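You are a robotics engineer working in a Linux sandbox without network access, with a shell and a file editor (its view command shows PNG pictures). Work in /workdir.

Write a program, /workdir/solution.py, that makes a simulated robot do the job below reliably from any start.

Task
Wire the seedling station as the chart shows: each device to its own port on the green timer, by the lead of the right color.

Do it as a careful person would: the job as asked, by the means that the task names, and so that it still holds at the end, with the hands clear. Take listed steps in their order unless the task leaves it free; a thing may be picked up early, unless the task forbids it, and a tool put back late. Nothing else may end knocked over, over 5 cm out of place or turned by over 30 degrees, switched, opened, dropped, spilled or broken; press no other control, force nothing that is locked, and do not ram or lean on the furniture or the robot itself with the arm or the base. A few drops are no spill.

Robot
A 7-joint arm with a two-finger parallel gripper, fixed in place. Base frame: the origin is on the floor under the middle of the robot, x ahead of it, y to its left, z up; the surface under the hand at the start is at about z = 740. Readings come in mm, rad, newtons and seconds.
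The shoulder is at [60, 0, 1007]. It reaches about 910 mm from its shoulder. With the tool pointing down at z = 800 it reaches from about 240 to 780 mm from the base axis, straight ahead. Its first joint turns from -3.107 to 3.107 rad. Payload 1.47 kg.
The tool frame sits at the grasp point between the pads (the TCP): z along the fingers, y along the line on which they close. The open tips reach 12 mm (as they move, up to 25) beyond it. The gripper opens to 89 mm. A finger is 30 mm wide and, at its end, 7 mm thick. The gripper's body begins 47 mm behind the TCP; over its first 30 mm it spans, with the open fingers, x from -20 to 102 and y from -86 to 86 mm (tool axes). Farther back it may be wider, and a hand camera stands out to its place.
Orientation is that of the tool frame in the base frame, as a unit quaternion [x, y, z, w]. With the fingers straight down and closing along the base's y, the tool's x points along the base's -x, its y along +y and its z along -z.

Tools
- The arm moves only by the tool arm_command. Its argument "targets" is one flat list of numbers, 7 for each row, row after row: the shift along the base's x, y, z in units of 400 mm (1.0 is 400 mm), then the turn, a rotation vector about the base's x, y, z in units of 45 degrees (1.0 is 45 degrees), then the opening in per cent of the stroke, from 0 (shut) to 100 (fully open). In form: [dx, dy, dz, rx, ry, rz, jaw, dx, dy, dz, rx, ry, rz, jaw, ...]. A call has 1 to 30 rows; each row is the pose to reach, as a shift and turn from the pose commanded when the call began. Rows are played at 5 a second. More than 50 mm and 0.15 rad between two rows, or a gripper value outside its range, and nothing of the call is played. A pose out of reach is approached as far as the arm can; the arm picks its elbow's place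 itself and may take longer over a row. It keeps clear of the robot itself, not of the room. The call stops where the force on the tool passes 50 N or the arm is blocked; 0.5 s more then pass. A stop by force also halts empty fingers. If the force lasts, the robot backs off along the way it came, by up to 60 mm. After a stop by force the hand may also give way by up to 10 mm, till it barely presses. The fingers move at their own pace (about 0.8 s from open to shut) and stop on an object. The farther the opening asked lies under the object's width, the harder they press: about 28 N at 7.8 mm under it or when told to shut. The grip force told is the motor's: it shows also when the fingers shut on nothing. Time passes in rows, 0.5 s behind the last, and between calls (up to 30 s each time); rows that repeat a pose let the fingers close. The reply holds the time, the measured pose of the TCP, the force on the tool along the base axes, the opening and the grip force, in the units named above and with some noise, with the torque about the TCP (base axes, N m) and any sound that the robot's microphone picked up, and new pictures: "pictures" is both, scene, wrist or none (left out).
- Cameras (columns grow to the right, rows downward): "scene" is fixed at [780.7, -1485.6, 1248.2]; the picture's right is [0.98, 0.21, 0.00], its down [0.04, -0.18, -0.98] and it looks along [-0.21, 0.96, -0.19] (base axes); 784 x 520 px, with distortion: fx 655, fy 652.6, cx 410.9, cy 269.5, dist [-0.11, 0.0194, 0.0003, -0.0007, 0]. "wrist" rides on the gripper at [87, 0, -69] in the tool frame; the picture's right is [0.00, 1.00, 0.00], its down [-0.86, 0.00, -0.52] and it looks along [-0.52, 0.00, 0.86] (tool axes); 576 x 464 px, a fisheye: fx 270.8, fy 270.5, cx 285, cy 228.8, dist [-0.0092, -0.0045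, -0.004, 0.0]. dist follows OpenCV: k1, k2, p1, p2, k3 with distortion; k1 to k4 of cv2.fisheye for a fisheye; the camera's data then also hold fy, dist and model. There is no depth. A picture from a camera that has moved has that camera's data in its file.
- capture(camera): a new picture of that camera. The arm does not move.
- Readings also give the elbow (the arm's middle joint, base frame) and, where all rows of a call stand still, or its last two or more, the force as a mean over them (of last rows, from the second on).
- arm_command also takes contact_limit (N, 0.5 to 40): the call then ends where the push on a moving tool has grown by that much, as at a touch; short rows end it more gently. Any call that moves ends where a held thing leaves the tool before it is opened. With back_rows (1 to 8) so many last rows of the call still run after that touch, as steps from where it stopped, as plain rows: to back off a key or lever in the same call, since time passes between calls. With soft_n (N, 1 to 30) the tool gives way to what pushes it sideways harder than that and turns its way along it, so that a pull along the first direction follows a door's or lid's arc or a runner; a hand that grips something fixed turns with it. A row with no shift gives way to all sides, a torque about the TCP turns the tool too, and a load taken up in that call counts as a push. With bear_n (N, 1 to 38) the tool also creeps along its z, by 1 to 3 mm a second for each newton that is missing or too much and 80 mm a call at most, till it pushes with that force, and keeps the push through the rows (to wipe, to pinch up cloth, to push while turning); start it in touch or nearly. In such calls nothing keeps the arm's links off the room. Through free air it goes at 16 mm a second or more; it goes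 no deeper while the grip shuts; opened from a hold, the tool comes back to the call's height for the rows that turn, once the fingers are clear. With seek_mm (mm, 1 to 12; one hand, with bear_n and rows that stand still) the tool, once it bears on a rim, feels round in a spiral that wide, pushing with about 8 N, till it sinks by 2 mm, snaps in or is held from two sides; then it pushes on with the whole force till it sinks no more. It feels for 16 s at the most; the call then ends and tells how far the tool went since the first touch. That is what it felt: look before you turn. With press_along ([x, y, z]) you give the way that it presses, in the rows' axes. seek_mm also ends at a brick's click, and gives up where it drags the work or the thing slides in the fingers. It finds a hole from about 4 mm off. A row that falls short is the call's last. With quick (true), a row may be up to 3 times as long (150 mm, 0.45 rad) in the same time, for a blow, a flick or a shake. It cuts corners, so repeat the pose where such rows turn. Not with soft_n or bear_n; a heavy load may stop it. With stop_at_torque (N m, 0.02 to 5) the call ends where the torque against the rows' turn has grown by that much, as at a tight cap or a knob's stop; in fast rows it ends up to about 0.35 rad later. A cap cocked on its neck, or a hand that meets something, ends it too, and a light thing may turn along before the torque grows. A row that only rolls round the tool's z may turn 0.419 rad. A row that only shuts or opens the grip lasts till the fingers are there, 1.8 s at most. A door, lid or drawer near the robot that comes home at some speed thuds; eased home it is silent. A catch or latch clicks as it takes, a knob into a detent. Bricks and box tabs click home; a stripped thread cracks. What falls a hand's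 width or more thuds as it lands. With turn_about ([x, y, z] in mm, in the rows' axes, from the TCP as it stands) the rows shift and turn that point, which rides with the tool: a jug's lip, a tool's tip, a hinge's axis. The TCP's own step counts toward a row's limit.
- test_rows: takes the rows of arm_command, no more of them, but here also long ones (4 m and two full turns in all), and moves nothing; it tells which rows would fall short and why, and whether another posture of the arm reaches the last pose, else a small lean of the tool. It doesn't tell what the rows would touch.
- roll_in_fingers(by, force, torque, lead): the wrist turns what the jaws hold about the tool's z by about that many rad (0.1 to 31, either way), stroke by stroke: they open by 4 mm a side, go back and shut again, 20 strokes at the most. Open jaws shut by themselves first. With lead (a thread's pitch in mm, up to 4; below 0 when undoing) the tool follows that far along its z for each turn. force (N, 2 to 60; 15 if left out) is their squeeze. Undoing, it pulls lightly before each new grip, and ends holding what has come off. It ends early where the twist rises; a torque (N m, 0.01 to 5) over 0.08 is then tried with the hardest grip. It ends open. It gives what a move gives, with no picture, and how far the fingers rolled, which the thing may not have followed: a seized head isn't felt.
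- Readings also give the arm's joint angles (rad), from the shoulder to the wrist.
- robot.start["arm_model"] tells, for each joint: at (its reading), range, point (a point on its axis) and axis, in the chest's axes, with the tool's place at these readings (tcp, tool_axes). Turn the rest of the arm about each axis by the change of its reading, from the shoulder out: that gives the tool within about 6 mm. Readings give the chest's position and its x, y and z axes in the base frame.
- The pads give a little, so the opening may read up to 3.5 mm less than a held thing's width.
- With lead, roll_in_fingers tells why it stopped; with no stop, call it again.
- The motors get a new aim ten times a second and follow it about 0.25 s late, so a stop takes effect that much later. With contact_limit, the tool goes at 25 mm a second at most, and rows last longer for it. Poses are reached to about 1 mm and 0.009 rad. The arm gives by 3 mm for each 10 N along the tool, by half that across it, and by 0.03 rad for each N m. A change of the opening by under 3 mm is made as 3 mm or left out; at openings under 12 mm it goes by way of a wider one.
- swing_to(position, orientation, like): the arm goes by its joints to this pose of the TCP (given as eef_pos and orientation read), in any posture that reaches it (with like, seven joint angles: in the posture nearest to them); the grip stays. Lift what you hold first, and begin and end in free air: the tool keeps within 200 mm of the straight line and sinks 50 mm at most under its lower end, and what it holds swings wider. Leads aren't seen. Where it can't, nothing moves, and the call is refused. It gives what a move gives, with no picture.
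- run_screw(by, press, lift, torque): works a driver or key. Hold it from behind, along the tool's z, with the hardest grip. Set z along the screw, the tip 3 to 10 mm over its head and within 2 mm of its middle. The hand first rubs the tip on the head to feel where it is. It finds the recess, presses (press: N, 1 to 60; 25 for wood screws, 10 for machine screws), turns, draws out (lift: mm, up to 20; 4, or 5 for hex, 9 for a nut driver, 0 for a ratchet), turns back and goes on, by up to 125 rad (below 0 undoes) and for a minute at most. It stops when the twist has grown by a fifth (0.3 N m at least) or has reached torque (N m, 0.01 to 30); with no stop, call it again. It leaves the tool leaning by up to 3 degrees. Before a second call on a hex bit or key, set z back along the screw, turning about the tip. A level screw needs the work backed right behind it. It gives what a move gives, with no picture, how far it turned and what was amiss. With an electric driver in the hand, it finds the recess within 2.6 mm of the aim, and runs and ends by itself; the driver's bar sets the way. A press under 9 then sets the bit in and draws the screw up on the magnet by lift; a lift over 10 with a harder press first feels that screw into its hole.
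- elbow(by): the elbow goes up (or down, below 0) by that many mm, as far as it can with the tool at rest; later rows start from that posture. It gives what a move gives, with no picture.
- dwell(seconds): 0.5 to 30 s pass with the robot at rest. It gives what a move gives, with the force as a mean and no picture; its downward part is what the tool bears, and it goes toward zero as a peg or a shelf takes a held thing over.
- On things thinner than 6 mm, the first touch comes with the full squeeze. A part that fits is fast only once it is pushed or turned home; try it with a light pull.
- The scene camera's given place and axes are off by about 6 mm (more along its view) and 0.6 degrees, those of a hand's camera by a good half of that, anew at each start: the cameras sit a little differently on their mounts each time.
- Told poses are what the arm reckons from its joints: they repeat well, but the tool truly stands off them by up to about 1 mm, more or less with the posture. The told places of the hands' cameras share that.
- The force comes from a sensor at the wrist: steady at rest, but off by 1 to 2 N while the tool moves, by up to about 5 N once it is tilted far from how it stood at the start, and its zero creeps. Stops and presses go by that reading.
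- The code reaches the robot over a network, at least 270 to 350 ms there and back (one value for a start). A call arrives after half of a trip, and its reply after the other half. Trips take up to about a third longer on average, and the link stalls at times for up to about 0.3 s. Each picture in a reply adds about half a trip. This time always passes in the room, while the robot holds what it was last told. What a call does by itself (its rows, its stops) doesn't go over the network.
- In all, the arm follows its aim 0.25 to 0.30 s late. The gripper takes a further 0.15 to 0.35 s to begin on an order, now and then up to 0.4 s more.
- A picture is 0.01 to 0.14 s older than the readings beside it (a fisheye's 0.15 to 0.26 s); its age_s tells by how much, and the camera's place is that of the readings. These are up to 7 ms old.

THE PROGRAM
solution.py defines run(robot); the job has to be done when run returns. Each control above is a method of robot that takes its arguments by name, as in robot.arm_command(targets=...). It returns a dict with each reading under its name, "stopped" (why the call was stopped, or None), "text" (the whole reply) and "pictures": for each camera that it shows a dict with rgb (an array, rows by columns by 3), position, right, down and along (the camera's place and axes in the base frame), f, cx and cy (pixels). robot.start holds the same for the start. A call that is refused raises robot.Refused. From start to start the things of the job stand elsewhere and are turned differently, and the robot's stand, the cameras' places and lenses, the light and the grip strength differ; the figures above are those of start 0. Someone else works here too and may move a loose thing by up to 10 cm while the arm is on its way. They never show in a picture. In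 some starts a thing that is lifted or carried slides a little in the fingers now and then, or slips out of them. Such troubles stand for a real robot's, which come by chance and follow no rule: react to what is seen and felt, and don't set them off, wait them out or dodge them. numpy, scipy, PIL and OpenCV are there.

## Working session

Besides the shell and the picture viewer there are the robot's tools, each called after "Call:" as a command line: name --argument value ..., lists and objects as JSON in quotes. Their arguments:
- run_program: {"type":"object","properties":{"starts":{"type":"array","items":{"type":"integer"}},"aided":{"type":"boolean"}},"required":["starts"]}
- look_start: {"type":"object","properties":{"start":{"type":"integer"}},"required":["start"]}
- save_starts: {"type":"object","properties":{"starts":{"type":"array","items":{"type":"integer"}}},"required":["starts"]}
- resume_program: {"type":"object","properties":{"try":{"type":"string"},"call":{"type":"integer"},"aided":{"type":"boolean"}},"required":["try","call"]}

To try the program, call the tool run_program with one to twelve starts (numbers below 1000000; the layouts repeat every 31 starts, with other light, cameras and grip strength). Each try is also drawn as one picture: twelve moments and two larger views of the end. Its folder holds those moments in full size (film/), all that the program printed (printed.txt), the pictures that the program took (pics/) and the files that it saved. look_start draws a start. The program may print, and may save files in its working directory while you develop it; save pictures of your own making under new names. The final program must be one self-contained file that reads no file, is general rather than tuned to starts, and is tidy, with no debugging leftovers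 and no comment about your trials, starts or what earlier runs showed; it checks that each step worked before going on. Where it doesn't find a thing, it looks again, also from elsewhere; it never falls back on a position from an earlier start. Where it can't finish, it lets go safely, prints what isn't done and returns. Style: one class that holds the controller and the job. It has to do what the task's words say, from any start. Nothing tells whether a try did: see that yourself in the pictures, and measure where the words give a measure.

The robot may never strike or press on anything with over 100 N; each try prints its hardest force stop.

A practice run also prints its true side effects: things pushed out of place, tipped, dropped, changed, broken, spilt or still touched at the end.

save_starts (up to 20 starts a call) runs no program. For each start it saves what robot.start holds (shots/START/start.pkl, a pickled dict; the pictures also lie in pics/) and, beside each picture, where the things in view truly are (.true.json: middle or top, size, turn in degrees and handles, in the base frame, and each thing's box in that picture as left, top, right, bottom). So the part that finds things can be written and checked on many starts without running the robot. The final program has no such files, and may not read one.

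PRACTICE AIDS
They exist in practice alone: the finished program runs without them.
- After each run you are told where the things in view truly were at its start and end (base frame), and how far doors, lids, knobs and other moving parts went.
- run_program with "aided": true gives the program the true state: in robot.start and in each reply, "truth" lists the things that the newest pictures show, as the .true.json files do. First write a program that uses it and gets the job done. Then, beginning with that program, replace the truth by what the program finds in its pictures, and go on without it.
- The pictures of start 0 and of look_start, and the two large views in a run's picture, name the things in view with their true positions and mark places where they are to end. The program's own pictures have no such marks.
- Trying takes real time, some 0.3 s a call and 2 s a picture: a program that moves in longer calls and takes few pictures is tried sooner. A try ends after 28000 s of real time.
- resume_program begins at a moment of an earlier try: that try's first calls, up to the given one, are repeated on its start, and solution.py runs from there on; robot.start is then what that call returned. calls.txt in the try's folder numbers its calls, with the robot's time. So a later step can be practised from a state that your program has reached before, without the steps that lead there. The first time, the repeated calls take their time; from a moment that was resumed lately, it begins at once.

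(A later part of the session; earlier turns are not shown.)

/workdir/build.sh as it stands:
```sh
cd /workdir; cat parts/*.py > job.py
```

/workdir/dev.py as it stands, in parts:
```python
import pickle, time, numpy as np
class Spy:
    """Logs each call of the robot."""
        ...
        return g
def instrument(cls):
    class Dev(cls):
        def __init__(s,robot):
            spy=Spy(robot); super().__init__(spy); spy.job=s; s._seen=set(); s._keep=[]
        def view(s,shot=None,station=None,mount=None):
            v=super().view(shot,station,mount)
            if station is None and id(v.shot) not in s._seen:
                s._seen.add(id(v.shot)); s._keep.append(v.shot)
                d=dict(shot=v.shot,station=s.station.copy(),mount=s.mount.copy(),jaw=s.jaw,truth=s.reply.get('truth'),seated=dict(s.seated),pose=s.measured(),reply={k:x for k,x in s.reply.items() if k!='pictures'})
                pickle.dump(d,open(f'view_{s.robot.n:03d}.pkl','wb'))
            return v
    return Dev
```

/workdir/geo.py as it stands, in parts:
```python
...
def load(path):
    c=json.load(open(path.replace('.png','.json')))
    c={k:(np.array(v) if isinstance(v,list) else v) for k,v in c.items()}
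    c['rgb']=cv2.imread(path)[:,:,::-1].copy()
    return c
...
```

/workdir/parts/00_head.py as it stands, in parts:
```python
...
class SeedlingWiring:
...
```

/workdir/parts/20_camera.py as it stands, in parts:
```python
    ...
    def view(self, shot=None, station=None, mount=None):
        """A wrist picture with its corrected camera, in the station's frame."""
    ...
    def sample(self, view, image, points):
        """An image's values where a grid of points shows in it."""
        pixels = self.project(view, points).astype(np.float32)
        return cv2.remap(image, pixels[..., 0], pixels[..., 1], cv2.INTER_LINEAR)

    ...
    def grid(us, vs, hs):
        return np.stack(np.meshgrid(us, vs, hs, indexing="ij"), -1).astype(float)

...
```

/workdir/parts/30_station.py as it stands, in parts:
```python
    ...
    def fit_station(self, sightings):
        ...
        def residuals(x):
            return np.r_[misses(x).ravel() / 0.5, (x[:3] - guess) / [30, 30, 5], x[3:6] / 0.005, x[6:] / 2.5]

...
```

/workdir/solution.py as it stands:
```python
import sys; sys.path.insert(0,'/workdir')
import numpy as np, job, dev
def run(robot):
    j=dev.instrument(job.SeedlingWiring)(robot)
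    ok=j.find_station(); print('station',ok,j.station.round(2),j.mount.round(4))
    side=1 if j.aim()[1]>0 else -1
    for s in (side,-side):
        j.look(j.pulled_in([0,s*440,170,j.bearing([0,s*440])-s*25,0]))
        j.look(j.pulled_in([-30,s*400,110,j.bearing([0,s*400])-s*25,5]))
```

Call:
run_program --starts '[2,19,17,0]' --aided true

```text
start 2: the program ran to its end; ended at 41 s after 11 calls; force stops 0; side effects: none; picture: runs/007_start2/film.png
truly, at the start (base frame, mm): red lead middle [459.0, -385.0, 744.0]; red plug middle [579.0, -301.0, 748.0], turned -109.0 degrees; yellow lead middle [439.0, 241.0, 743.0]; yellow plug middle [545.0, 265.0, 748.0], turned -79.0 degrees; yellow plug middle [554.0, 218.0, 748.0], turned -79.0 degrees; blue lead middle [431.0, -487.0, 743.0]; blue plug middle [546.0, -485.0, 748.0], turned -101.0 degrees; blue plug middle [536.0, -532.0, 748.0], turned -101.0 degrees; white lead middle [478.0, 329.0, 742.0]; white plug middle [626.0, 317.0, 748.0], turned -94.0 degrees; white plug middle [623.0, 269.0, 748.0], turned -94.0 degrees
truly, at the end (base frame, mm): red lead middle [459.0, -385.0, 744.0]; red plug middle [579.0, -301.0, 748.0], turned -109.0 degrees; red plug middle [564.0, -346.0, 748.0], turned -109.0 degrees; yellow lead middle [439.0, 241.0, 743.0]; yellow plug middle [545.0, 265.0, 748.0], turned -79.0 degrees; yellow plug middle [554.0, 218.0, 748.0], turned -79.0 degrees; blue lead middle [431.0, -487.0, 743.0]; blue plug middle [546.0, -485.0, 748.0], turned -101.0 degrees; blue plug middle [536.0, -532.0, 748.0], turned -101.0 degrees; white lead middle [478.0, 329.0, 742.0]; white plug middle [626.0, 317.0, 748.0], turned -94.0 degrees; white plug middle [623.0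, 269.0, 748.0], turned -94.0 degrees; wiring chart middle [793.0, -260.0, 873.0], turned -78.0 degrees
  #1 arm_ t=2.4 at=[-100.1, -59.3, 169.8, 9.9, 5.1] F=[0.2, 0.1, -0.1] w=88.8 q3/7=0.284,2.286 PIC 
  #2 arm_ t=4.3 at=[-90.1, -30.2, 94.8, 15.1, 9.9] F=[0.5, -0.2, -0.3] w=88.8 q3/7=0.298,2.152 PIC 
  #3 arm_ t=6.6 at=[-89.9, -170.2, 79.5, 4.9, 10.1] F=[-0.0, -0.4, 0.0] w=88.8 q3/7=0.147,2.068 PIC 
  #4 arm_ t=9.1 at=[-89.6, 40.0, 85.1, 35.1, 9.9] F=[0.2, 0.3, 0.2] w=88.8 q3/7=0.351,1.997 PIC 
  #5 arm_ t=16.2 at=[-90.2, 133.6, 150.1, -106.0, 10.1] F=[-0.1, -0.4, 0.0] w=88.8 q3/7=-0.017,-0.866  
  #6 arm_ t=20.1 at=[-90.1, 169.4, 80.1, 340.0, 10.1] F=[0.2, 0.1, -0.1] w=88.8 q3/7=-0.274,-2.077 PIC 
station True [439.24 -69.49  -0.  ] [-9.0000e-04  1.9000e-03  1.0000e-04  2.0300e+00  1.5800e-02  1.9033e+00]
  #7 arm_ t=23.2 at=[0.3, 440.7, 169.8, 379.2, -0.1] F=[0.1, 0.3, 0.4] w=88.8 q3/7=-0.18,-2.735 PIC 
  #8 arm_ t=25.0 at=[-29.9, 399.5, 110.2, 376.0, 5.0] F=[0.1, -0.4, -0.0] w=88.8 q3/7=-0.182,-2.627 PIC 
  #9 arm_ t=32.0 at=[-84.8, -36.5, 150.2, 526.0, 0.1] F=[0.1, 0.0, 0.1] w=88.8 q3/7=-0.255,0.023  
  #10 arm_ t=39.0 at=[0.4, -439.8, 169.8, 331.5, -0.1] F=[0.3, -0.0, 0.2] w=88.8 q3/7=-0.508,2.534 PIC 
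  #11 arm_ t=40.9 at=[-29.7, -399.3, 109.9, -25.9, 5.0] F=[-0.2, -0.1, -0.3] w=88.8 q3/7=-0.513,2.426 PIC

start 19: the program ran to its end; ended at 41 s after 11 calls; force stops 0; side effects: none; picture: runs/007_start19/film.png
truly, at the start (base frame, mm): red lead middle [769.0, 168.0, 744.0]; red plug middle [817.0, 313.0, 748.0], turned -58.0 degrees; red plug middle [842.0, 272.0, 748.0], turned -58.0 degrees; yellow lead middle [192.0, 554.0, 744.0]; yellow plug middle [296.0, 598.0, 748.0], turned -79.0 degrees; yellow plug middle [307.0, 556.0, 748.0], turned -83.0 degrees; blue lead middle [763.0, 40.0, 743.0]; blue plug middle [857.0, 105.0, 748.0], turned -68.0 degrees; blue plug middle [875.0, 61.0, 748.0], turned -68.0 degrees; white lead middle [177.0, 627.0, 742.0]; white plug middle [294.0, 727.0, 748.0], turned -58.0 degrees; white plug middle [318.0, 686.0, 748.0], turned -61.0 degrees
truly, at the end (base frame, mm): red lead middle [769.0, 168.0, 744.0]; red plug middle [817.0, 313.0, 748.0], turned -58.0 degrees; red plug middle [842.0, 272.0, 748.0], turned -58.0 degrees; yellow lead middle [192.0, 554.0, 744.0]; yellow plug middle [296.0, 598.0, 748.0], turned -79.0 degrees; yellow plug middle [307.0, 556.0, 748.0], turned -83.0 degrees; blue lead middle [763.0, 40.0, 743.0]; blue plug middle [857.0, 105.0, 748.0], turned -68.0 degrees; blue plug middle [875.0, 61.0, 748.0], turned -68.0 degrees; white lead middle [177.0, 627.0, 742.0]; white plug middle [294.0, 727.0, 748.0], turned -58.0 degrees; white plug middle [318.0, 686.0, 748.0], turned -61.0 degrees; seedling flat middle [589.0, 755.0, 779.0], turned -45.0 degrees
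  #1 arm_ t=2.8 at=[-99.7, 59.6, 169.9, 349.7, 4.9] F=[0.4, -0.4, -0.1] w=88.7 q3/7=-0.37,-2.983 PIC 
  #2 arm_ t=4.7 at=[-89.9, 29.8, 95.3, 345.0, 9.8] F=[0.5, -0.2, -0.4] w=88.7 q3/7=-0.379,-2.92 PIC 
  #3 arm_ t=7.1 at=[-89.7, 170.5, 79.4, 354.8, 9.8] F=[0.0, 0.7, -0.1] w=88.7 q3/7=-0.293,-2.819 PIC 
  #4 arm_ t=9.9 at=[-89.8, -40.3, 85.0, 325.1, 9.9] F=[-0.0, -0.3, -0.3] w=88.7 q3/7=-0.492,-2.803 PIC 
  #5 arm_ t=17.1 at=[-89.8, -132.7, 150.1, 466.0, 10.0] F=[0.1, 0.3, -0.3] w=88.7 q3/7=-1.021,0.457  
  #6 arm_ t=20.9 at=[-90.7, -170.0, 80.0, 20.0, 10.0] F=[0.2, 0.1, -0.5] w=88.7 q3/7=-1.197,1.641 PIC 
station True [537.31 367.65  44.97] [ 2.4000e-03 -5.9000e-03  4.8000e-03 -5.2500e-02 -1.8617e+00 -8.0726e+00]
  #7 arm_ t=23.7 at=[-83.4, -367.7, 169.4, -15.9, -0.0] F=[0.0, -0.3, 0.4] w=88.7 q3/7=-1.157,2.381 PIC 
  #8 arm_ t=25.6 at=[-48.8, -383.7, 110.2, -13.7, 5.0] F=[0.2, -0.3, -0.4] w=88.7 q3/7=-1.077,2.349 PIC 
  #9 arm_ t=32.6 at=[-85.2, 93.9, 149.6, -152.0, -0.3] F=[-0.2, 0.1, -0.3] w=88.7 q3/7=-0.846,-0.639  
  #10 arm_ t=38.5 at=[-12.4, 432.4, 169.7, 366.1, -0.1] F=[0.2, 0.0, 0.2] w=88.7 q3/7=-0.188,-2.758 PIC 
  #11 arm_ t=40.4 at=[-29.7, 400.2, 110.7, 363.4, 4.9] F=[0.3, 0.3, -0.5] w=88.7 q3/7=-0.267,-2.756 PIC

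start 17: the program ran to its end; ended at 43 s after 11 calls; force stops 0; side effects: none; picture: runs/007_start17/film.png
truly, at the start (base frame, mm): red lead middle [423.0, -445.0, 742.0]; red plug middle [573.0, -403.0, 748.0], turned -93.0 degrees; red plug middle [571.0, -451.0, 748.0], turned -93.0 degrees; yellow lead middle [475.0, 181.0, 744.0]; yellow plug middle [576.0, 223.0, 748.0], turned -71.0 degrees; yellow plug middle [592.0, 177.0, 748.0], turned -71.0 degrees; blue lead middle [323.0, -530.0, 743.0]; blue plug middle [431.0, -568.0, 748.0], turned -121.0 degrees; blue plug middle [406.0, -609.0, 748.0], turned -121.0 degrees; white lead middle [343.0, 277.0, 742.0]; white plug middle [472.0, 359.0, 748.0], turned -67.0 degrees; white plug middle [492.0, 315.0, 748.0], turned -67.0 degrees
truly, at the end (base frame, mm): red lead middle [423.0, -445.0, 742.0]; red plug middle [573.0, -403.0, 748.0], turned -93.0 degrees; red plug middle [571.0, -451.0, 748.0], turned -93.0 degrees; yellow lead middle [475.0, 181.0, 744.0]; yellow plug middle [576.0, 223.0, 748.0], turned -71.0 degrees; blue lead middle [323.0, -530.0, 743.0]; blue plug middle [431.0, -568.0, 748.0], turned -121.0 degrees; blue plug middle [406.0, -609.0, 748.0], turned -121.0 degrees; white lead middle [343.0, 277.0, 742.0]; white plug middle [472.0, 359.0, 748.0], turned -67.0 degrees; white plug middle [492.0, 315.0, 748.0], turned -67.0 degrees; seedling flat middle [750.0, 117.0, 779.0], turned -90.0 degrees
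  #1 arm_ t=2.7 at=[-100.3, 60.3, 170.4, 350.2, 5.2] F=[0.1, -0.6, -0.3] w=88.8 q3/7=-0.796,-2.555 PIC 
  #2 arm_ t=4.6 at=[-89.5, 30.2, 94.8, 344.8, 9.9] F=[0.8, -0.3, -0.4] w=88.8 q3/7=-1.016,-2.442 PIC 
  #3 arm_ t=7.0 at=[-90.2, 170.4, 80.0, 355.1, 9.9] F=[0.4, 0.4, -0.0] w=88.8 q3/7=-0.925,-2.211 PIC 
  #4 arm_ t=9.7 at=[-89.7, -40.5, 84.7, 325.0, 9.8] F=[0.3, -0.5, 0.1] w=88.8 q3/7=-1.154,-2.281 PIC 
  #5 arm_ t=16.9 at=[-90.0, -133.3, 150.2, 466.0, 10.1] F=[-0.5, 0.2, -0.4] w=88.8 q3/7=-0.84,0.553  
  #6 arm_ t=20.9 at=[-89.9, -169.9, 80.0, 19.9, 9.9] F=[0.1, -0.4, -0.5] w=88.8 q3/7=-0.789,1.749 PIC 
station True [ 4.4007e+02 -1.2125e+02 -7.0000e-02] [-3.0000e-03  4.3000e-03 -1.8000e-03 -7.0230e-01 -2.9140e-01 -8.2717e+00]
  #7 arm_ t=24.1 at=[0.0, -439.7, 169.5, -30.7, 0.0] F=[0.4, -0.2, 0.3] w=88.8 q3/7=-0.745,2.477 PIC 
  #8 arm_ t=26.1 at=[-30.3, -399.3, 109.9, -28.9, 5.1] F=[-0.1, -0.0, -0.5] w=88.8 q3/7=-0.808,2.292 PIC 
  #9 arm_ t=33.1 at=[-85.2, 36.2, 150.4, -179.4, -0.1] F=[0.1, -0.1, -0.1] w=88.8 q3/7=-0.562,0.012  
  #10 arm_ t=40.1 at=[-0.0, 439.9, 170.1, 14.8, 0.1] F=[0.5, 0.0, 0.0] w=88.8 q3/7=-0.838,-2.815 PIC 
  #11 arm_ t=42.1 at=[-30.2, 400.6, 109.9, 371.4, 5.0] F=[0.0, 0.0, -0.4] w=88.8 q3/7=-0.845,-2.621 PIC

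start 0: the program ran to its end; ended at 42 s after 11 calls; force stops 0; side effects: none; picture: runs/007_start0/film.png
truly, at the start (base frame, mm): red lead middle [569.0, 125.0, 742.0]; red plug middle [653.0, 254.0, 748.0], turned -42.0 degrees; red plug middle [688.0, 222.0, 748.0], turned -42.0 degrees; yellow lead middle [107.0, 658.0, 744.0]; yellow plug middle [202.0, 716.0, 748.0], turned -66.0 degrees; blue lead middle [724.0, 12.0, 743.0]; blue plug middle [732.0, 127.0, 748.0], turned -16.0 degrees; blue plug middle [778.0, 113.0, 748.0], turned -16.0 degrees; white lead middle [18.0, 657.0, 743.0]; white plug middle [95.0, 792.0, 748.0], turned -39.0 degrees; white plug middle [129.0, 761.0, 748.0], turned -40.0 degrees
truly, at the end (base frame, mm): red lead middle [569.0, 125.0, 742.0]; red plug middle [653.0, 254.0, 748.0], turned -42.0 degrees; red plug middle [688.0, 222.0, 748.0], turned -42.0 degrees; yellow lead middle [107.0, 658.0, 744.0]; yellow plug middle [202.0, 716.0, 748.0], turned -66.0 degrees; yellow plug middle [222.0, 673.0, 748.0], turned -73.0 degrees; blue lead middle [724.0, 12.0, 743.0]; blue plug middle [732.0, 127.0, 748.0], turned -16.0 degrees; blue plug middle [778.0, 113.0, 748.0], turned -16.0 degrees; white lead middle [18.0, 657.0, 743.0]; white plug middle [95.0, 792.0, 748.0], turned -39.0 degrees; white plug middle [129.0, 761.0, 748.0], turned -40.0 degrees; seedling flat middle [412.0, 790.0, 779.0], turned -45.0 degrees
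  #1 arm_ t=2.2 at=[-99.9, 60.5, 170.0, 350.0, 5.0] F=[0.5, 0.4, -0.2] w=88.9 q3/7=-0.051,-2.571 PIC 
  #2 arm_ t=4.2 at=[-90.5, 30.0, 95.3, 344.8, 9.8] F=[0.4, 0.1, -0.4] w=88.9 q3/7=-0.059,-2.45 PIC 
  #3 arm_ t=6.5 at=[-90.1, 170.4, 79.7, 354.9, 10.1] F=[-0.0, 0.6, -0.1] w=88.9 q3/7=0.098,-2.295 PIC 
  #4 arm_ t=9.1 at=[-90.3, -40.3, 85.1, 324.9, 10.0] F=[-0.0, -0.3, -0.1] w=88.9 q3/7=-0.101,-2.217 PIC 
  #5 arm_ t=16.3 at=[-90.1, -133.1, 150.2, 466.1, 10.0] F=[0.1, -0.2, 0.1] w=88.9 q3/7=-0.152,0.965  
  #6 arm_ t=20.2 at=[-89.9, -169.7, 80.3, 19.9, 10.2] F=[0.3, 0.0, -0.4] w=88.9 q3/7=-0.113,2.353 PIC 
station True [361.49 402.65  45.05] [ 2.9000e-03  3.0000e-04 -6.0000e-04 -7.1230e-01 -3.3300e-02  1.0157e+00]
  #7 arm_ t=23.2 at=[-0.1, -440.1, 169.6, -11.4, 0.0] F=[0.2, -0.4, 0.2] w=88.9 q3/7=-0.333,2.595 PIC 
  #8 arm_ t=25.1 at=[-30.4, -399.9, 110.2, -8.8, 4.9] F=[-0.0, 0.2, -0.3] w=88.9 q3/7=-0.318,2.529 PIC 
  #9 arm_ t=32.4 at=[-85.0, 25.4, 149.7, -166.5, -0.2] F=[0.1, -0.4, -0.2] w=88.9 q3/7=0.12,-0.017  
  #10 arm_ t=39.4 at=[-21.2, 418.7, 169.9, 20.6, 0.0] F=[0.2, -0.0, 0.2] w=88.9 q3/7=0.482,-2.559 PIC 
  #11 arm_ t=41.2 at=[-29.9, 399.8, 110.2, 378.4, 5.1] F=[-0.2, 0.2, -0.5] w=88.9 q3/7=0.485,-2.44 PIC
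```

```bash
cd /workdir; for D in $(ls -d runs/* | tail -4); do echo $D; cat $D/printed.txt | cut -c1-250; done
```

```text
runs/007_start0
  #1 arm_ t=2.2 at=[-99.9, 60.5, 170.0, 350.0, 5.0] F=[0.5, 0.4, -0.2] w=88.9 q3/7=-0.051,-2.571 PIC 
  #2 arm_ t=4.2 at=[-90.5, 30.0, 95.3, 344.8, 9.8] F=[0.4, 0.1, -0.4] w=88.9 q3/7=-0.059,-2.45 PIC 
  #3 arm_ t=6.5 at=[-90.1, 170.4, 79.7, 354.9, 10.1] F=[-0.0, 0.6, -0.1] w=88.9 q3/7=0.098,-2.295 PIC 
  #4 arm_ t=9.1 at=[-90.3, -40.3, 85.1, 324.9, 10.0] F=[-0.0, -0.3, -0.1] w=88.9 q3/7=-0.101,-2.217 PIC 
  #5 arm_ t=16.3 at=[-90.1, -133.1, 150.2, 466.1, 10.0] F=[0.1, -0.2, 0.1] w=88.9 q3/7=-0.152,0.965  
  #6 arm_ t=20.2 at=[-89.9, -169.7, 80.3, 19.9, 10.2] F=[0.3, 0.0, -0.4] w=88.9 q3/7=-0.113,2.353 PIC 
station True [361.49 402.65  45.05] [ 2.9000e-03  3.0000e-04 -6.0000e-04 -7.1230e-01 -3.3300e-02  1.0157e+00]
  #7 arm_ t=23.2 at=[-0.1, -440.1, 169.6, -11.4, 0.0] F=[0.2, -0.4, 0.2] w=88.9 q3/7=-0.333,2.595 PIC 
  #8 arm_ t=25.1 at=[-30.4, -399.9, 110.2, -8.8, 4.9] F=[-0.0, 0.2, -0.3] w=88.9 q3/7=-0.318,2.529 PIC 
  #9 arm_ t=32.4 at=[-85.0, 25.4, 149.7, -166.5, -0.2] F=[0.1, -0.4, -0.2] w=88.9 q3/7=0.12,-0.017  
  #10 arm_ t=39.4 at=[-21.2, 418.7, 169.9, 20.6, 0.0] F=[0.2, -0.0, 0.2] w=88.9 q3/7=0.482,-2.559 PIC 
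  #11 arm_ t=41.2 at=[-29.9, 399.8, 110.2, 378.4, 5.1] F=[-0.2, 0.2, -0.5] w=88.9 q3/7=0.485,-2.44 PIC 
runs/007_start17
  #1 arm_ t=2.7 at=[-100.3, 60.3, 170.4, 350.2, 5.2] F=[0.1, -0.6, -0.3] w=88.8 q3/7=-0.796,-2.555 PIC 
  #2 arm_ t=4.6 at=[-89.5, 30.2, 94.8, 344.8, 9.9] F=[0.8, -0.3, -0.4] w=88.8 q3/7=-1.016,-2.442 PIC 
  #3 arm_ t=7.0 at=[-90.2, 170.4, 80.0, 355.1, 9.9] F=[0.4, 0.4, -0.0] w=88.8 q3/7=-0.925,-2.211 PIC 
  #4 arm_ t=9.7 at=[-89.7, -40.5, 84.7, 325.0, 9.8] F=[0.3, -0.5, 0.1] w=88.8 q3/7=-1.154,-2.281 PIC 
  #5 arm_ t=16.9 at=[-90.0, -133.3, 150.2, 466.0, 10.1] F=[-0.5, 0.2, -0.4] w=88.8 q3/7=-0.84,0.553  
  #6 arm_ t=20.9 at=[-89.9, -169.9, 80.0, 19.9, 9.9] F=[0.1, -0.4, -0.5] w=88.8 q3/7=-0.789,1.749 PIC 
station True [ 4.4007e+02 -1.2125e+02 -7.0000e-02] [-3.0000e-03  4.3000e-03 -1.8000e-03 -7.0230e-01 -2.9140e-01 -8.2717e+00]
  #7 arm_ t=24.1 at=[0.0, -439.7, 169.5, -30.7, 0.0] F=[0.4, -0.2, 0.3] w=88.8 q3/7=-0.745,2.477 PIC 
  #8 arm_ t=26.1 at=[-30.3, -399.3, 109.9, -28.9, 5.1] F=[-0.1, -0.0, -0.5] w=88.8 q3/7=-0.808,2.292 PIC 
  #9 arm_ t=33.1 at=[-85.2, 36.2, 150.4, -179.4, -0.1] F=[0.1, -0.1, -0.1] w=88.8 q3/7=-0.562,0.012  
  #10 arm_ t=40.1 at=[-0.0, 439.9, 170.1, 14.8, 0.1] F=[0.5, 0.0, 0.0] w=88.8 q3/7=-0.838,-2.815 PIC 
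  #11 arm_ t=42.1 at=[-30.2, 400.6, 109.9, 371.4, 5.0] F=[0.0, 0.0, -0.4] w=88.8 q3/7=-0.845,-2.621 PIC 
runs/007_start19
  #1 arm_ t=2.8 at=[-99.7, 59.6, 169.9, 349.7, 4.9] F=[0.4, -0.4, -0.1] w=88.7 q3/7=-0.37,-2.983 PIC 
  #2 arm_ t=4.7 at=[-89.9, 29.8, 95.3, 345.0, 9.8] F=[0.5, -0.2, -0.4] w=88.7 q3/7=-0.379,-2.92 PIC 
  #3 arm_ t=7.1 at=[-89.7, 170.5, 79.4, 354.8, 9.8] F=[0.0, 0.7, -0.1] w=88.7 q3/7=-0.293,-2.819 PIC 
  #4 arm_ t=9.9 at=[-89.8, -40.3, 85.0, 325.1, 9.9] F=[-0.0, -0.3, -0.3] w=88.7 q3/7=-0.492,-2.803 PIC 
  #5 arm_ t=17.1 at=[-89.8, -132.7, 150.1, 466.0, 10.0] F=[0.1, 0.3, -0.3] w=88.7 q3/7=-1.021,0.457  
  #6 arm_ t=20.9 at=[-90.7, -170.0, 80.0, 20.0, 10.0] F=[0.2, 0.1, -0.5] w=88.7 q3/7=-1.197,1.641 PIC 
station True [537.31 367.65  44.97] [ 2.4000e-03 -5.9000e-03  4.8000e-03 -5.2500e-02 -1.8617e+00 -8.0726e+00]
  #7 arm_ t=23.7 at=[-83.4, -367.7, 169.4, -15.9, -0.0] F=[0.0, -0.3, 0.4] w=88.7 q3/7=-1.157,2.381 PIC 
  #8 arm_ t=25.6 at=[-48.8, -383.7, 110.2, -13.7, 5.0] F=[0.2, -0.3, -0.4] w=88.7 q3/7=-1.077,2.349 PIC 
  #9 arm_ t=32.6 at=[-85.2, 93.9, 149.6, -152.0, -0.3] F=[-0.2, 0.1, -0.3] w=88.7 q3/7=-0.846,-0.639  
  #10 arm_ t=38.5 at=[-12.4, 432.4, 169.7, 366.1, -0.1] F=[0.2, 0.0, 0.2] w=88.7 q3/7=-0.188,-2.758 PIC 
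  #11 arm_ t=40.4 at=[-29.7, 400.2, 110.7, 363.4, 4.9] F=[0.3, 0.3, -0.5] w=88.7 q3/7=-0.267,-2.756 PIC 
runs/007_start2
  #1 arm_ t=2.4 at=[-100.1, -59.3, 169.8, 9.9, 5.1] F=[0.2, 0.1, -0.1] w=88.8 q3/7=0.284,2.286 PIC 
  #2 arm_ t=4.3 at=[-90.1, -30.2, 94.8, 15.1, 9.9] F=[0.5, -0.2, -0.3] w=88.8 q3/7=0.298,2.152 PIC 
  #3 arm_ t=6.6 at=[-89.9, -170.2, 79.5, 4.9, 10.1] F=[-0.0, -0.4, 0.0] w=88.8 q3/7=0.147,2.068 PIC 
  #4 arm_ t=9.1 at=[-89.6, 40.0, 85.1, 35.1, 9.9] F=[0.2, 0.3, 0.2] w=88.8 q3/7=0.351,1.997 PIC 
  #5 arm_ t=16.2 at=[-90.2, 133.6, 150.1, -106.0, 10.1] F=[-0.1, -0.4, 0.0] w=88.8 q3/7=-0.017,-0.866  
  #6 arm_ t=20.1 at=[-90.1, 169.4, 80.1, 340.0, 10.1] F=[0.2, 0.1, -0.1] w=88.8 q3/7=-0.274,-2.077 PIC 
station True [439.24 -69.49  -0.  ] [-9.0000e-04  1.9000e-03  1.0000e-04  2.0300e+00  1.5800e-02  1.9033e+00]
  #7 arm_ t=23.2 at=[0.3, 440.7, 169.8, 379.2, -0.1] F=[0.1, 0.3, 0.4] w=88.8 q3/7=-0.18,-2.735 PIC 
  #8 arm_ t=25.0 at=[-29.9, 399.5, 110.2, 376.0, 5.0] F=[0.1, -0.4, -0.0] w=88.8 q3/7=-0.182,-2.627 PIC 
  #9 arm_ t=32.0 at=[-84.8, -36.5, 150.2, 526.0, 0.1] F=[0.1, 0.0, 0.1] w=88.8 q3/7=-0.255,0.023  
  #10 arm_ t=39.0 at=[0.4, -439.8, 169.8, 331.5, -0.1] F=[0.3, -0.0, 0.2] w=88.8 q3/7=-0.508,2.534 PIC 
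  #11 arm_ t=40.9 at=[-29.7, -399.3, 109.9, -25.9, 5.0] F=[-0.2, -0.1, -0.3] w=88.8 q3/7=-0.513,2.426 PIC 
```

```bash
cd /workdir; python3 - <<'E'
s=open('dev.py').read()
s=s.replace("import pickle, time, numpy as np\n","""import pickle, time, builtins, numpy as np
_log=None
def print(*a):
    global _log
    if _log is None: _log=open('log.txt','w')
    builtins.print(*a,file=_log,flush=True)
""")
s=s.replace("def instrument(cls):\n","def instrument(cls):\n    import sys; sys.modules[cls.__module__].print=print\n")
open('dev.py','w').write(s)
s=open('parts/30_station.py').read()
s=s.replace("x[6:] / 2.5]","x[6:] / [3, 3, 6]]")
open('parts/30_station.py','w').write(s)
s=open('solution.py').read().replace("print(","dev.print(")
open('solution.py','w').write(s)
E
sh build.sh
```

```text
(no output)
```

Call:
run_program --starts '[1,4,5,10,14,16,20,21,22,25,26,29]' --aided true

```text
start 1: the program ran to its end; ended at 43 s after 11 calls; force stops 0; side effects: none; picture: runs/008_start1/film.png
truly, at the start (base frame, mm): red lead middle [673.0, 119.0, 742.0]; red plug middle [773.0, 241.0, 748.0], turned -60.0 degrees; red plug middle [797.0, 200.0, 748.0], turned -60.0 degrees; yellow lead middle [76.0, 541.0, 743.0]; yellow plug middle [177.0, 595.0, 748.0], turned -74.0 degrees; yellow plug middle [190.0, 549.0, 748.0], turned -74.0 degrees; blue lead middle [739.0, -38.0, 743.0]; blue plug middle [795.0, 62.0, 748.0], turned -41.0 degrees; blue plug middle [831.0, 30.0, 748.0], turned -41.0 degrees; white lead middle [146.0, 632.0, 742.0]; white plug middle [291.0, 683.0, 748.0], turned -80.0 degrees; white plug middle [300.0, 635.0, 748.0], turned -80.0 degrees
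truly, at the end (base frame, mm): red lead middle [673.0, 119.0, 742.0]; red plug middle [773.0, 241.0, 748.0], turned -60.0 degrees; red plug middle [797.0, 200.0, 748.0], turned -60.0 degrees; yellow lead middle [76.0, 541.0, 743.0]; yellow plug middle [177.0, 595.0, 748.0], turned -74.0 degrees; yellow plug middle [190.0, 549.0, 748.0], turned -74.0 degrees; blue lead middle [739.0, -38.0, 743.0]; blue plug middle [795.0, 62.0, 748.0], turned -41.0 degrees; blue plug middle [831.0, 30.0, 748.0], turned -41.0 degrees; white lead middle [146.0, 632.0, 742.0]; white plug middle [291.0, 683.0, 748.0], turned -80.0 degrees; white plug middle [300.0, 635.0, 748.0], turned -80.0 degrees; seedling flat middle [483.0, 719.0, 779.0], turned -45.0 degrees

start 4: the program ran to its end; ended at 42 s after 11 calls; force stops 0; side effects: none; picture: runs/008_start4/film.png
truly, at the start (base frame, mm): red lead middle [584.0, 148.0, 743.0]; yellow lead middle [163.0, 654.0, 748.0]; yellow plug middle [214.0, 751.0, 748.0], turned -31.0 degrees; yellow plug middle [255.0, 726.0, 748.0], turned -31.0 degrees; blue lead middle [581.0, 40.0, 744.0]; blue plug middle [678.0, 97.0, 748.0], turned -68.0 degrees; blue plug middle [695.0, 57.0, 748.0], turned -71.0 degrees; white lead middle [-12.0, 542.0, 740.0]; white plug middle [79.0, 666.0, 748.0], turned -45.0 degrees; white plug middle [113.0, 632.0, 748.0], turned -45.0 degrees
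truly, at the end (base frame, mm): red lead middle [584.0, 148.0, 743.0]; yellow lead middle [163.0, 654.0, 748.0]; yellow plug middle [214.0, 751.0, 748.0], turned -31.0 degrees; yellow plug middle [255.0, 726.0, 748.0], turned -31.0 degrees; white lead middle [-12.0, 542.0, 740.0]; white plug middle [79.0, 666.0, 748.0], turned -45.0 degrees; white plug middle [113.0, 632.0, 748.0], turned -45.0 degrees; seedling flat middle [412.0, 790.0, 779.0], turned -45.0 degrees

start 5: the program ran to its end; ended at 41 s after 11 calls; force stops 0; side effects: none; picture: runs/008_start5/film.png
truly, at the start (base frame, mm): red lead middle [689.0, 133.0, 743.0]; red plug middle [752.0, 273.0, 748.0], turned -33.0 degrees; red plug middle [792.0, 246.0, 748.0], turned -33.0 degrees; yellow lead middle [224.0, 590.0, 743.0]; yellow plug middle [309.0, 664.0, 748.0], turned -56.0 degrees; yellow plug middle [336.0, 624.0, 748.0], turned -56.0 degrees; blue lead middle [697.0, 18.0, 743.0]; blue plug middle [803.0, 61.0, 748.0], turned -80.0 degrees; blue plug middle [811.0, 14.0, 748.0], turned -80.0 degrees; white lead middle [143.0, 712.0, 742.0]; white plug middle [276.0, 788.0, 748.0], turned -69.0 degrees; white plug middle [293.0, 743.0, 748.0], turned -69.0 degrees
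truly, at the end (base frame, mm): red lead middle [689.0, 133.0, 743.0]; red plug middle [752.0, 273.0, 748.0], turned -33.0 degrees; red plug middle [792.0, 246.0, 748.0], turned -33.0 degrees; yellow lead middle [224.0, 590.0, 743.0]; yellow plug middle [309.0, 664.0, 748.0], turned -56.0 degrees; yellow plug middle [336.0, 624.0, 748.0], turned -56.0 degrees; blue lead middle [697.0, 18.0, 743.0]; blue plug middle [803.0, 61.0, 748.0], turned -80.0 degrees; blue plug middle [811.0, 14.0, 748.0], turned -80.0 degrees; white lead middle [143.0, 712.0, 742.0]; white plug middle [276.0, 788.0, 748.0], turned -69.0 degrees; white plug middle [293.0, 743.0, 748.0], turned -69.0 degrees; seedling flat middle [518.0, 755.0, 779.0], turned -45.0 degrees

start 10: the program ran to its end; ended at 42 s after 11 calls; force stops 0; side effects: none; picture: runs/008_start10/film.png
truly, at the start (base frame, mm): red lead middle [650.0, 177.0, 743.0]; red plug middle [691.0, 325.0, 748.0], turned -25.0 degrees; red plug middle [735.0, 304.0, 748.0], turned -25.0 degrees; yellow lead middle [183.0, 642.0, 745.0]; yellow plug middle [217.0, 738.0, 748.0], turned -12.0 degrees; yellow plug middle [264.0, 728.0, 748.0], turned -12.0 degrees; blue lead middle [695.0, 184.0, 744.0]; blue plug middle [800.0, 240.0, 748.0], turned -69.0 degrees; blue plug middle [804.0, 191.0, 748.0], turned -71.0 degrees; white lead middle [45.0, 641.0, 742.0]; white plug middle [97.0, 786.0, 748.0], turned -29.0 degrees; white plug middle [139.0, 763.0, 748.0], turned -29.0 degrees
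truly, at the end (base frame, mm): red lead middle [650.0, 177.0, 743.0]; red plug middle [691.0, 325.0, 748.0], turned -25.0 degrees; red plug middle [735.0, 304.0, 748.0], turned -25.0 degrees; yellow lead middle [183.0, 642.0, 745.0]; yellow plug middle [217.0, 738.0, 748.0], turned -12.0 degrees; yellow plug middle [264.0, 728.0, 748.0], turned -12.0 degrees; blue lead middle [695.0, 184.0, 744.0]; blue plug middle [800.0, 240.0, 748.0], turned -69.0 degrees; blue plug middle [804.0, 191.0, 748.0], turned -71.0 degrees; white lead middle [45.0, 641.0, 742.0]; white plug middle [97.0, 786.0, 748.0], turned -29.0 degrees; white plug middle [139.0, 763.0, 748.0], turned -29.0 degrees; seedling flat middle [412.0, 790.0, 779.0], turned -45.0 degrees

start 14: the program ran to its end; ended at 41 s after 11 calls; force stops 0; side effects: none; picture: runs/008_start14/film.png
truly, at the start (base frame, mm): red lead middle [654.0, 35.0, 742.0]; red plug middle [765.0, 148.0, 748.0], turned -71.0 degrees; red plug middle [781.0, 103.0, 748.0], turned -71.0 degrees; yellow lead middle [220.0, 536.0, 743.0]; yellow plug middle [282.0, 632.0, 748.0], turned -45.0 degrees; yellow plug middle [316.0, 598.0, 748.0], turned -45.0 degrees; blue lead middle [746.0, -99.0, 743.0]; blue plug middle [797.0, 3.0, 748.0], turned -39.0 degrees; blue plug middle [834.0, -27.0, 748.0], turned -39.0 degrees; white lead middle [102.0, 491.0, 742.0]; white plug middle [175.0, 627.0, 748.0], turned -37.0 degrees; white plug middle [213.0, 598.0, 748.0], turned -37.0 degrees
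truly, at the end (base frame, mm): red lead middle [654.0, 35.0, 742.0]; red plug middle [765.0, 148.0, 748.0], turned -71.0 degrees; red plug middle [781.0, 103.0, 748.0], turned -71.0 degrees; yellow lead middle [220.0, 536.0, 743.0]; yellow plug middle [282.0, 632.0, 748.0], turned -45.0 degrees; yellow plug middle [316.0, 598.0, 748.0], turned -45.0 degrees; blue lead middle [746.0, -99.0, 743.0]; blue plug middle [797.0, 3.0, 748.0], turned -39.0 degrees; blue plug middle [834.0, -27.0, 748.0], turned -39.0 degrees; white lead middle [102.0, 491.0, 742.0]; white plug middle [175.0, 627.0, 748.0], turned -37.0 degrees; white plug middle [213.0, 598.0, 748.0], turned -37.0 degrees; seedling flat middle [518.0, 684.0, 779.0], turned -45.0 degrees

start 16: the program ran to its end; ended at 41 s after 11 calls; force stops 0; side effects: none; picture: runs/008_start16/film.png
truly, at the start (base frame, mm): red lead middle [611.0, 234.0, 820.0]; red plug middle [687.0, 269.0, 748.0], turned -72.0 degrees; red plug middle [702.0, 224.0, 748.0], turned -72.0 degrees; yellow lead middle [164.0, 568.0, 743.0]; yellow plug middle [207.0, 671.0, 748.0], turned -28.0 degrees; yellow plug middle [249.0, 648.0, 748.0], turned -28.0 degrees; blue lead middle [726.0, 178.0, 743.0]; blue plug middle [834.0, 214.0, 748.0], turned -84.0 degrees; blue plug middle [839.0, 166.0, 748.0], turned -84.0 degrees; white lead middle [60.0, 697.0, 742.0]; white plug middle [174.0, 800.0, 748.0], turned -57.0 degrees; white plug middle [200.0, 760.0, 748.0], turned -57.0 degrees
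truly, at the end (base frame, mm): red lead middle [611.0, 234.0, 820.0]; red plug middle [687.0, 269.0, 748.0], turned -72.0 degrees; red plug middle [702.0, 224.0, 748.0], turned -72.0 degrees; yellow lead middle [164.0, 568.0, 743.0]; yellow plug middle [207.0, 671.0, 748.0], turned -28.0 degrees; yellow plug middle [249.0, 648.0, 748.0], turned -28.0 degrees; blue lead middle [726.0, 178.0, 743.0]; blue plug middle [834.0, 214.0, 748.0], turned -84.0 degrees; blue plug middle [839.0, 166.0, 748.0], turned -84.0 degrees; white lead middle [60.0, 697.0, 742.0]; white plug middle [174.0, 800.0, 748.0], turned -57.0 degrees; white plug middle [200.0, 760.0, 748.0], turned -57.0 degrees; seedling flat middle [447.0, 755.0, 779.0], turned -45.0 degrees

start 20: the program ran to its end; ended at 41 s after 11 calls; force stops 0; side effects: none; picture: runs/008_start20/film.png
truly, at the start (base frame, mm): red lead middle [436.0, -395.0, 742.0]; red plug middle [571.0, -319.0, 748.0], turned -76.0 degrees; red plug middle [582.0, -366.0, 748.0], turned -76.0 degrees; yellow lead middle [484.0, 298.0, 744.0]; yellow plug middle [599.0, 277.0, 748.0], turned -119.0 degrees; yellow plug middle [575.0, 235.0, 748.0], turned -120.0 degrees; blue lead middle [381.0, -486.0, 743.0]; blue plug middle [495.0, -491.0, 748.0], turned -105.0 degrees; blue plug middle [483.0, -538.0, 748.0], turned -105.0 degrees; white lead middle [331.0, 334.0, 742.0]; white plug middle [474.0, 389.0, 748.0], turned -78.0 degrees; white plug middle [484.0, 342.0, 748.0], turned -78.0 degrees
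truly, at the end (base frame, mm): red lead middle [436.0, -395.0, 742.0]; red plug middle [571.0, -319.0, 748.0], turned -76.0 degrees; red plug middle [582.0, -366.0, 748.0], turned -76.0 degrees; blue lead middle [381.0, -486.0, 743.0]; blue plug middle [495.0, -491.0, 748.0], turned -105.0 degrees; blue plug middle [483.0, -538.0, 748.0], turned -105.0 degrees; white lead middle [331.0, 334.0, 742.0]; white plug middle [474.0, 389.0, 748.0], turned -78.0 degrees; wiring chart middle [764.0, -217.0, 873.0], turned -87.0 degrees

start 21: the program ran to its end; ended at 42 s after 11 calls; force stops 0; side effects: none; picture: runs/008_start21/film.png
truly, at the start (base frame, mm): red lead middle [612.0, 119.0, 742.0]; red plug middle [711.0, 237.0, 748.0], turned -49.0 degrees; red plug middle [742.0, 201.0, 748.0], turned -49.0 degrees; yellow lead middle [115.0, 563.0, 743.0]; yellow plug middle [160.0, 669.0, 748.0], turned -35.0 degrees; yellow plug middle [199.0, 641.0, 748.0], turned -35.0 degrees; blue lead middle [813.0, 138.0, 743.0]; blue plug middle [826.0, 252.0, 748.0], turned -19.0 degrees; blue plug middle [872.0, 236.0, 748.0], turned -19.0 degrees; white lead middle [90.0, 651.0, 742.0]; white plug middle [145.0, 786.0, 748.0], turned -18.0 degrees; white plug middle [191.0, 771.0, 748.0], turned -18.0 degrees; wiring chart middle [703.0, 555.0, 873.0], turned -27.0 degrees
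truly, at the end (base frame, mm): red lead middle [612.0, 119.0, 742.0]; red plug middle [711.0, 237.0, 748.0], turned -49.0 degrees; red plug middle [742.0, 201.0, 748.0], turned -49.0 degrees; yellow lead middle [115.0, 563.0, 743.0]; yellow plug middle [160.0, 669.0, 748.0], turned -35.0 degrees; yellow plug middle [199.0, 641.0, 748.0], turned -35.0 degrees; blue lead middle [813.0, 138.0, 743.0]; blue plug middle [826.0, 252.0, 748.0], turned -19.0 degrees; blue plug middle [872.0, 236.0, 748.0], turned -19.0 degrees; white lead middle [90.0, 651.0, 742.0]; white plug middle [145.0, 786.0, 748.0], turned -18.0 degrees; white plug middle [191.0, 771.0, 748.0], turned -18.0 degrees; seedling flat middle [447.0, 755.0, 779.0], turned -45.0 degrees

start 22: the program ran to its end; ended at 42 s after 11 calls; force stops 0; side effects: none; picture: runs/008_start22/film.png
truly, at the start (base frame, mm): red lead middle [461.0, -238.0, 743.0]; red plug middle [573.0, -143.0, 748.0], turned -100.0 degrees; red plug middle [565.0, -190.0, 748.0], turned -100.0 degrees; yellow lead middle [462.0, 379.0, 744.0]; yellow plug middle [559.0, 426.0, 748.0], turned -64.0 degrees; yellow plug middle [580.0, 383.0, 748.0], turned -64.0 degrees; blue lead middle [353.0, -336.0, 743.0]; blue plug middle [466.0, -318.0, 748.0], turned -93.0 degrees; blue plug middle [464.0, -366.0, 748.0], turned -93.0 degrees; white lead middle [511.0, 589.0, 742.0]; white plug middle [653.0, 530.0, 748.0], turned -122.0 degrees; white plug middle [628.0, 489.0, 748.0], turned -122.0 degrees
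truly, at the end (base frame, mm): red lead middle [461.0, -238.0, 743.0]; red plug middle [565.0, -190.0, 748.0], turned -100.0 degrees; yellow lead middle [462.0, 379.0, 744.0]; yellow plug middle [559.0, 426.0, 748.0], turned -64.0 degrees; yellow plug middle [580.0, 383.0, 748.0], turned -64.0 degrees; blue lead middle [353.0, -336.0, 743.0]; blue plug middle [466.0, -318.0, 748.0], turned -93.0 degrees; blue plug middle [464.0, -366.0, 748.0], turned -93.0 degrees; white lead middle [511.0, 589.0, 742.0]; white plug middle [653.0, 530.0, 748.0], turned -122.0 degrees; white plug middle [628.0, 489.0, 748.0], turned -122.0 degrees; seedling flat middle [750.0, 317.0, 779.0], turned -90.0 degrees

start 25: the program ran to its end; ended at 42 s after 11 calls; force stops 0; side effects: none; picture: runs/008_start25/film.png
truly, at the start (base frame, mm): red lead middle [583.0, 104.0, 743.0]; red plug middle [628.0, 250.0, 748.0], turned -50.0 degrees; red plug middle [659.0, 213.0, 748.0], turned -50.0 degrees; yellow lead middle [40.0, 445.0, 742.0]; yellow plug middle [95.0, 545.0, 748.0], turned -41.0 degrees; yellow plug middle [132.0, 514.0, 748.0], turned -41.0 degrees; blue lead middle [591.0, -84.0, 742.0]; blue plug middle [638.0, 21.0, 748.0], turned -37.0 degrees; blue plug middle [676.0, -8.0, 748.0], turned -37.0 degrees; white lead middle [43.0, 729.0, 742.0]; white plug middle [183.0, 792.0, 748.0], turned -75.0 degrees; white plug middle [196.0, 746.0, 748.0], turned -75.0 degrees; wiring chart middle [613.0, 470.0, 873.0], turned -44.0 degrees
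truly, at the end (base frame, mm): yellow lead middle [40.0, 445.0, 742.0]; yellow plug middle [95.0, 545.0, 748.0], turned -41.0 degrees; yellow plug middle [132.0, 514.0, 748.0], turned -41.0 degrees; blue plug middle [638.0, 21.0, 748.0], turned -37.0 degrees; blue plug middle [676.0, -8.0, 748.0], turned -37.0 degrees; white lead middle [43.0, 729.0, 742.0]; white plug middle [183.0, 792.0, 748.0], turned -75.0 degrees; white plug middle [196.0, 746.0, 748.0], turned -75.0 degrees; seedling flat middle [412.0, 719.0, 779.0], turned -45.0 degrees

start 26: the program ran to its end; ended at 40 s after 11 calls; force stops 0; side effects: none; picture: runs/008_start26/film.png
truly, at the start (base frame, mm): red lead middle [618.0, 117.0, 742.0]; red plug middle [674.0, 249.0, 748.0], turned -15.0 degrees; red plug middle [721.0, 236.0, 748.0], turned -15.0 degrees; yellow lead middle [149.0, 609.0, 744.0]; yellow plug middle [184.0, 707.0, 748.0], turned -14.0 degrees; yellow plug middle [230.0, 695.0, 748.0], turned -14.0 degrees; blue lead middle [641.0, 17.0, 743.0]; blue plug middle [685.0, 122.0, 748.0], turned -35.0 degrees; blue plug middle [724.0, 95.0, 748.0], turned -35.0 degrees; white lead middle [-134.0, 617.0, 742.0]; white plug middle [-23.0, 724.0, 748.0], turned -55.0 degrees; white plug middle [4.0, 684.0, 748.0], turned -55.0 degrees
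truly, at the end (base frame, mm): red lead middle [618.0, 117.0, 742.0]; yellow lead middle [149.0, 609.0, 744.0]; yellow plug middle [230.0, 695.0, 748.0], turned -14.0 degrees; blue lead middle [641.0, 17.0, 743.0]; blue plug middle [685.0, 122.0, 748.0], turned -35.0 degrees; blue plug middle [724.0, 95.0, 748.0], turned -35.0 degrees; white lead middle [-134.0, 617.0, 742.0]; white plug middle [-23.0, 724.0, 748.0], turned -55.0 degrees; white plug middle [4.0, 684.0, 748.0], turned -55.0 degrees; seedling flat middle [377.0, 755.0, 779.0], turned -45.0 degrees

start 29: the program ran to its end; ended at 42 s after 11 calls; force stops 0; side effects: none; picture: runs/008_start29/film.png
truly, at the start (base frame, mm): red lead middle [596.0, 196.0, 742.0]; red plug middle [658.0, 340.0, 748.0], turned -41.0 degrees; red plug middle [694.0, 308.0, 748.0], turned -41.0 degrees; yellow lead middle [114.0, 653.0, 743.0]; yellow plug middle [190.0, 739.0, 748.0], turned -54.0 degrees; yellow plug middle [218.0, 700.0, 748.0], turned -54.0 degrees; blue lead middle [688.0, 93.0, 743.0]; blue plug middle [738.0, 196.0, 748.0], turned -38.0 degrees; blue plug middle [776.0, 166.0, 748.0], turned -38.0 degrees; white lead middle [-82.0, 549.0, 741.0]; white plug middle [-19.0, 689.0, 748.0], turned -33.0 degrees; white plug middle [21.0, 662.0, 748.0], turned -33.0 degrees; wiring chart middle [656.0, 592.0, 873.0], turned -44.0 degrees
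truly, at the end (base frame, mm): red lead middle [596.0, 196.0, 742.0]; red plug middle [658.0, 340.0, 748.0], turned -41.0 degrees; red plug middle [694.0, 308.0, 748.0], turned -41.0 degrees; yellow lead middle [114.0, 653.0, 743.0]; yellow plug middle [190.0, 739.0, 748.0], turned -54.0 degrees; yellow plug middle [218.0, 700.0, 748.0], turned -54.0 degrees; blue lead middle [688.0, 93.0, 743.0]; blue plug middle [738.0, 196.0, 748.0], turned -38.0 degrees; blue plug middle [776.0, 166.0, 748.0], turned -38.0 degrees; white lead middle [-82.0, 549.0, 741.0]; white plug middle [-19.0, 689.0, 748.0], turned -33.0 degrees; white plug middle [21.0, 662.0, 748.0], turned -33.0 degrees; seedling flat middle [377.0, 755.0, 779.0], turned -45.0 degrees
```

```bash
cd /workdir; grep -H -E "^station|reach|stop" runs/008*/log.txt | cut -c1-200; cat > sv.py <<'E'
import pickle,glob,sys,numpy as np,cv2,job
from types import SimpleNamespace
def loadview(f):
    d=pickle.load(open(f,'rb'))
    j=job.SeedlingWiring(SimpleNamespace(start=d['reply']))
    j.station,j.mount,j.jaw,j.seated=d['station'],d['mount'],d['jaw'],d['seated']
    j.reply=dict(d['reply'],pictures={'wrist':d['shot']})
    return j,j.view(),d
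if __name__=='__main__':
    ims=[]
    for D in sorted(glob.glob('runs/00[78]*')):
        fs=sorted(glob.glob(D+'/view*'))
        for f in (fs[-4],fs[-2]):
            j,v,d=loadview(f)
            s=np.sign(v.eye[1]); vs=np.arange(640,180,-1.6) if s>0 else np.arange(-180,-640,-1.6)
            im=j.sample(v,v.rgb,j.grid(np.arange(290,-240,-1.6),vs,[8])[:,:,0])[:,:,::-1].copy()
            cv2.putText(im,D.split('start')[1],(3,18),0,.6,(0,255,255),1); ims.append(im)
    cv2.imwrite('v/a.jpg',np.vstack([np.hstack(ims[i:i+8]) for i in range(0,32,8)]))
E
python3 sv.py
```

```text
runs/008_start1/log.txt:station True [430.98 332.19  45.05] [-4.4000e-03  1.9000e-03  1.3000e-03  7.4750e-01 -7.7850e-01  6.3235e+00]
runs/008_start10/log.txt:station True [359.86 402.96  45.07] [ 2.4000e-03  3.1000e-03 -4.0000e-04 -2.5577e+00 -2.4250e+00 -2.3949e+00]
runs/008_start14/log.txt:station True [466.57 297.39  45.13] [ 9.0000e-04 -8.0000e-04  1.6000e-03  1.6005e+00  2.1924e+00  3.2920e-01]
runs/008_start16/log.txt:station True [395.08 367.64  45.07] [ 4.0000e-04  1.6000e-03  2.9000e-03  1.0830e+00 -5.8080e-01 -4.9165e+00]
runs/008_start20/log.txt:station True [ 4.3973e+02 -6.9980e+01 -1.4000e-01] [-1.4000e-03 -2.0000e-03  2.1000e-03  1.5428e+00 -7.4310e-01  9.4460e-01]
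runs/008_start21/log.txt:station True [396.12 366.41  45.06] [-1.9000e-03 -1.0000e-03 -3.2000e-03 -2.9800e+00 -2.5986e+00  8.2650e-01]
runs/008_start22/log.txt:station True [4.3837e+02 8.0400e+01 6.0000e-02] [ 8.0000e-04 -1.8000e-03 -9.7000e-03  2.6355e+00  2.3416e+00 -1.0980e-01]
runs/008_start25/log.txt:station True [360.5  332.25  45.09] [ 5.5000e-03  2.2000e-03 -1.2000e-03 -5.3130e-01 -1.4455e+00 -4.4895e+00]
runs/008_start26/log.txt:station True [326.87 367.09  44.89] [ 5.0000e-04 -1.7000e-03  6.0000e-04 -3.7681e+00  1.6747e+00 -7.7305e+00]
runs/008_start29/log.txt:station True [325.03 368.29  44.79] [ 3.5000e-03 -2.3000e-03 -1.2000e-03  2.6740e-01  1.9716e+00 -1.3530e+00]
runs/008_start4/log.txt:station True [360.1  403.09  45.07] [-1.0000e-03 -7.0000e-04  4.1000e-03  8.9720e-01 -1.6568e+00 -5.4680e+00]
runs/008_start5/log.txt:station True [466.67 366.92  45.03] [ 3.5000e-03 -7.5000e-03 -9.0000e-04  5.2510e-01  2.7997e+00  4.9055e+00]
```

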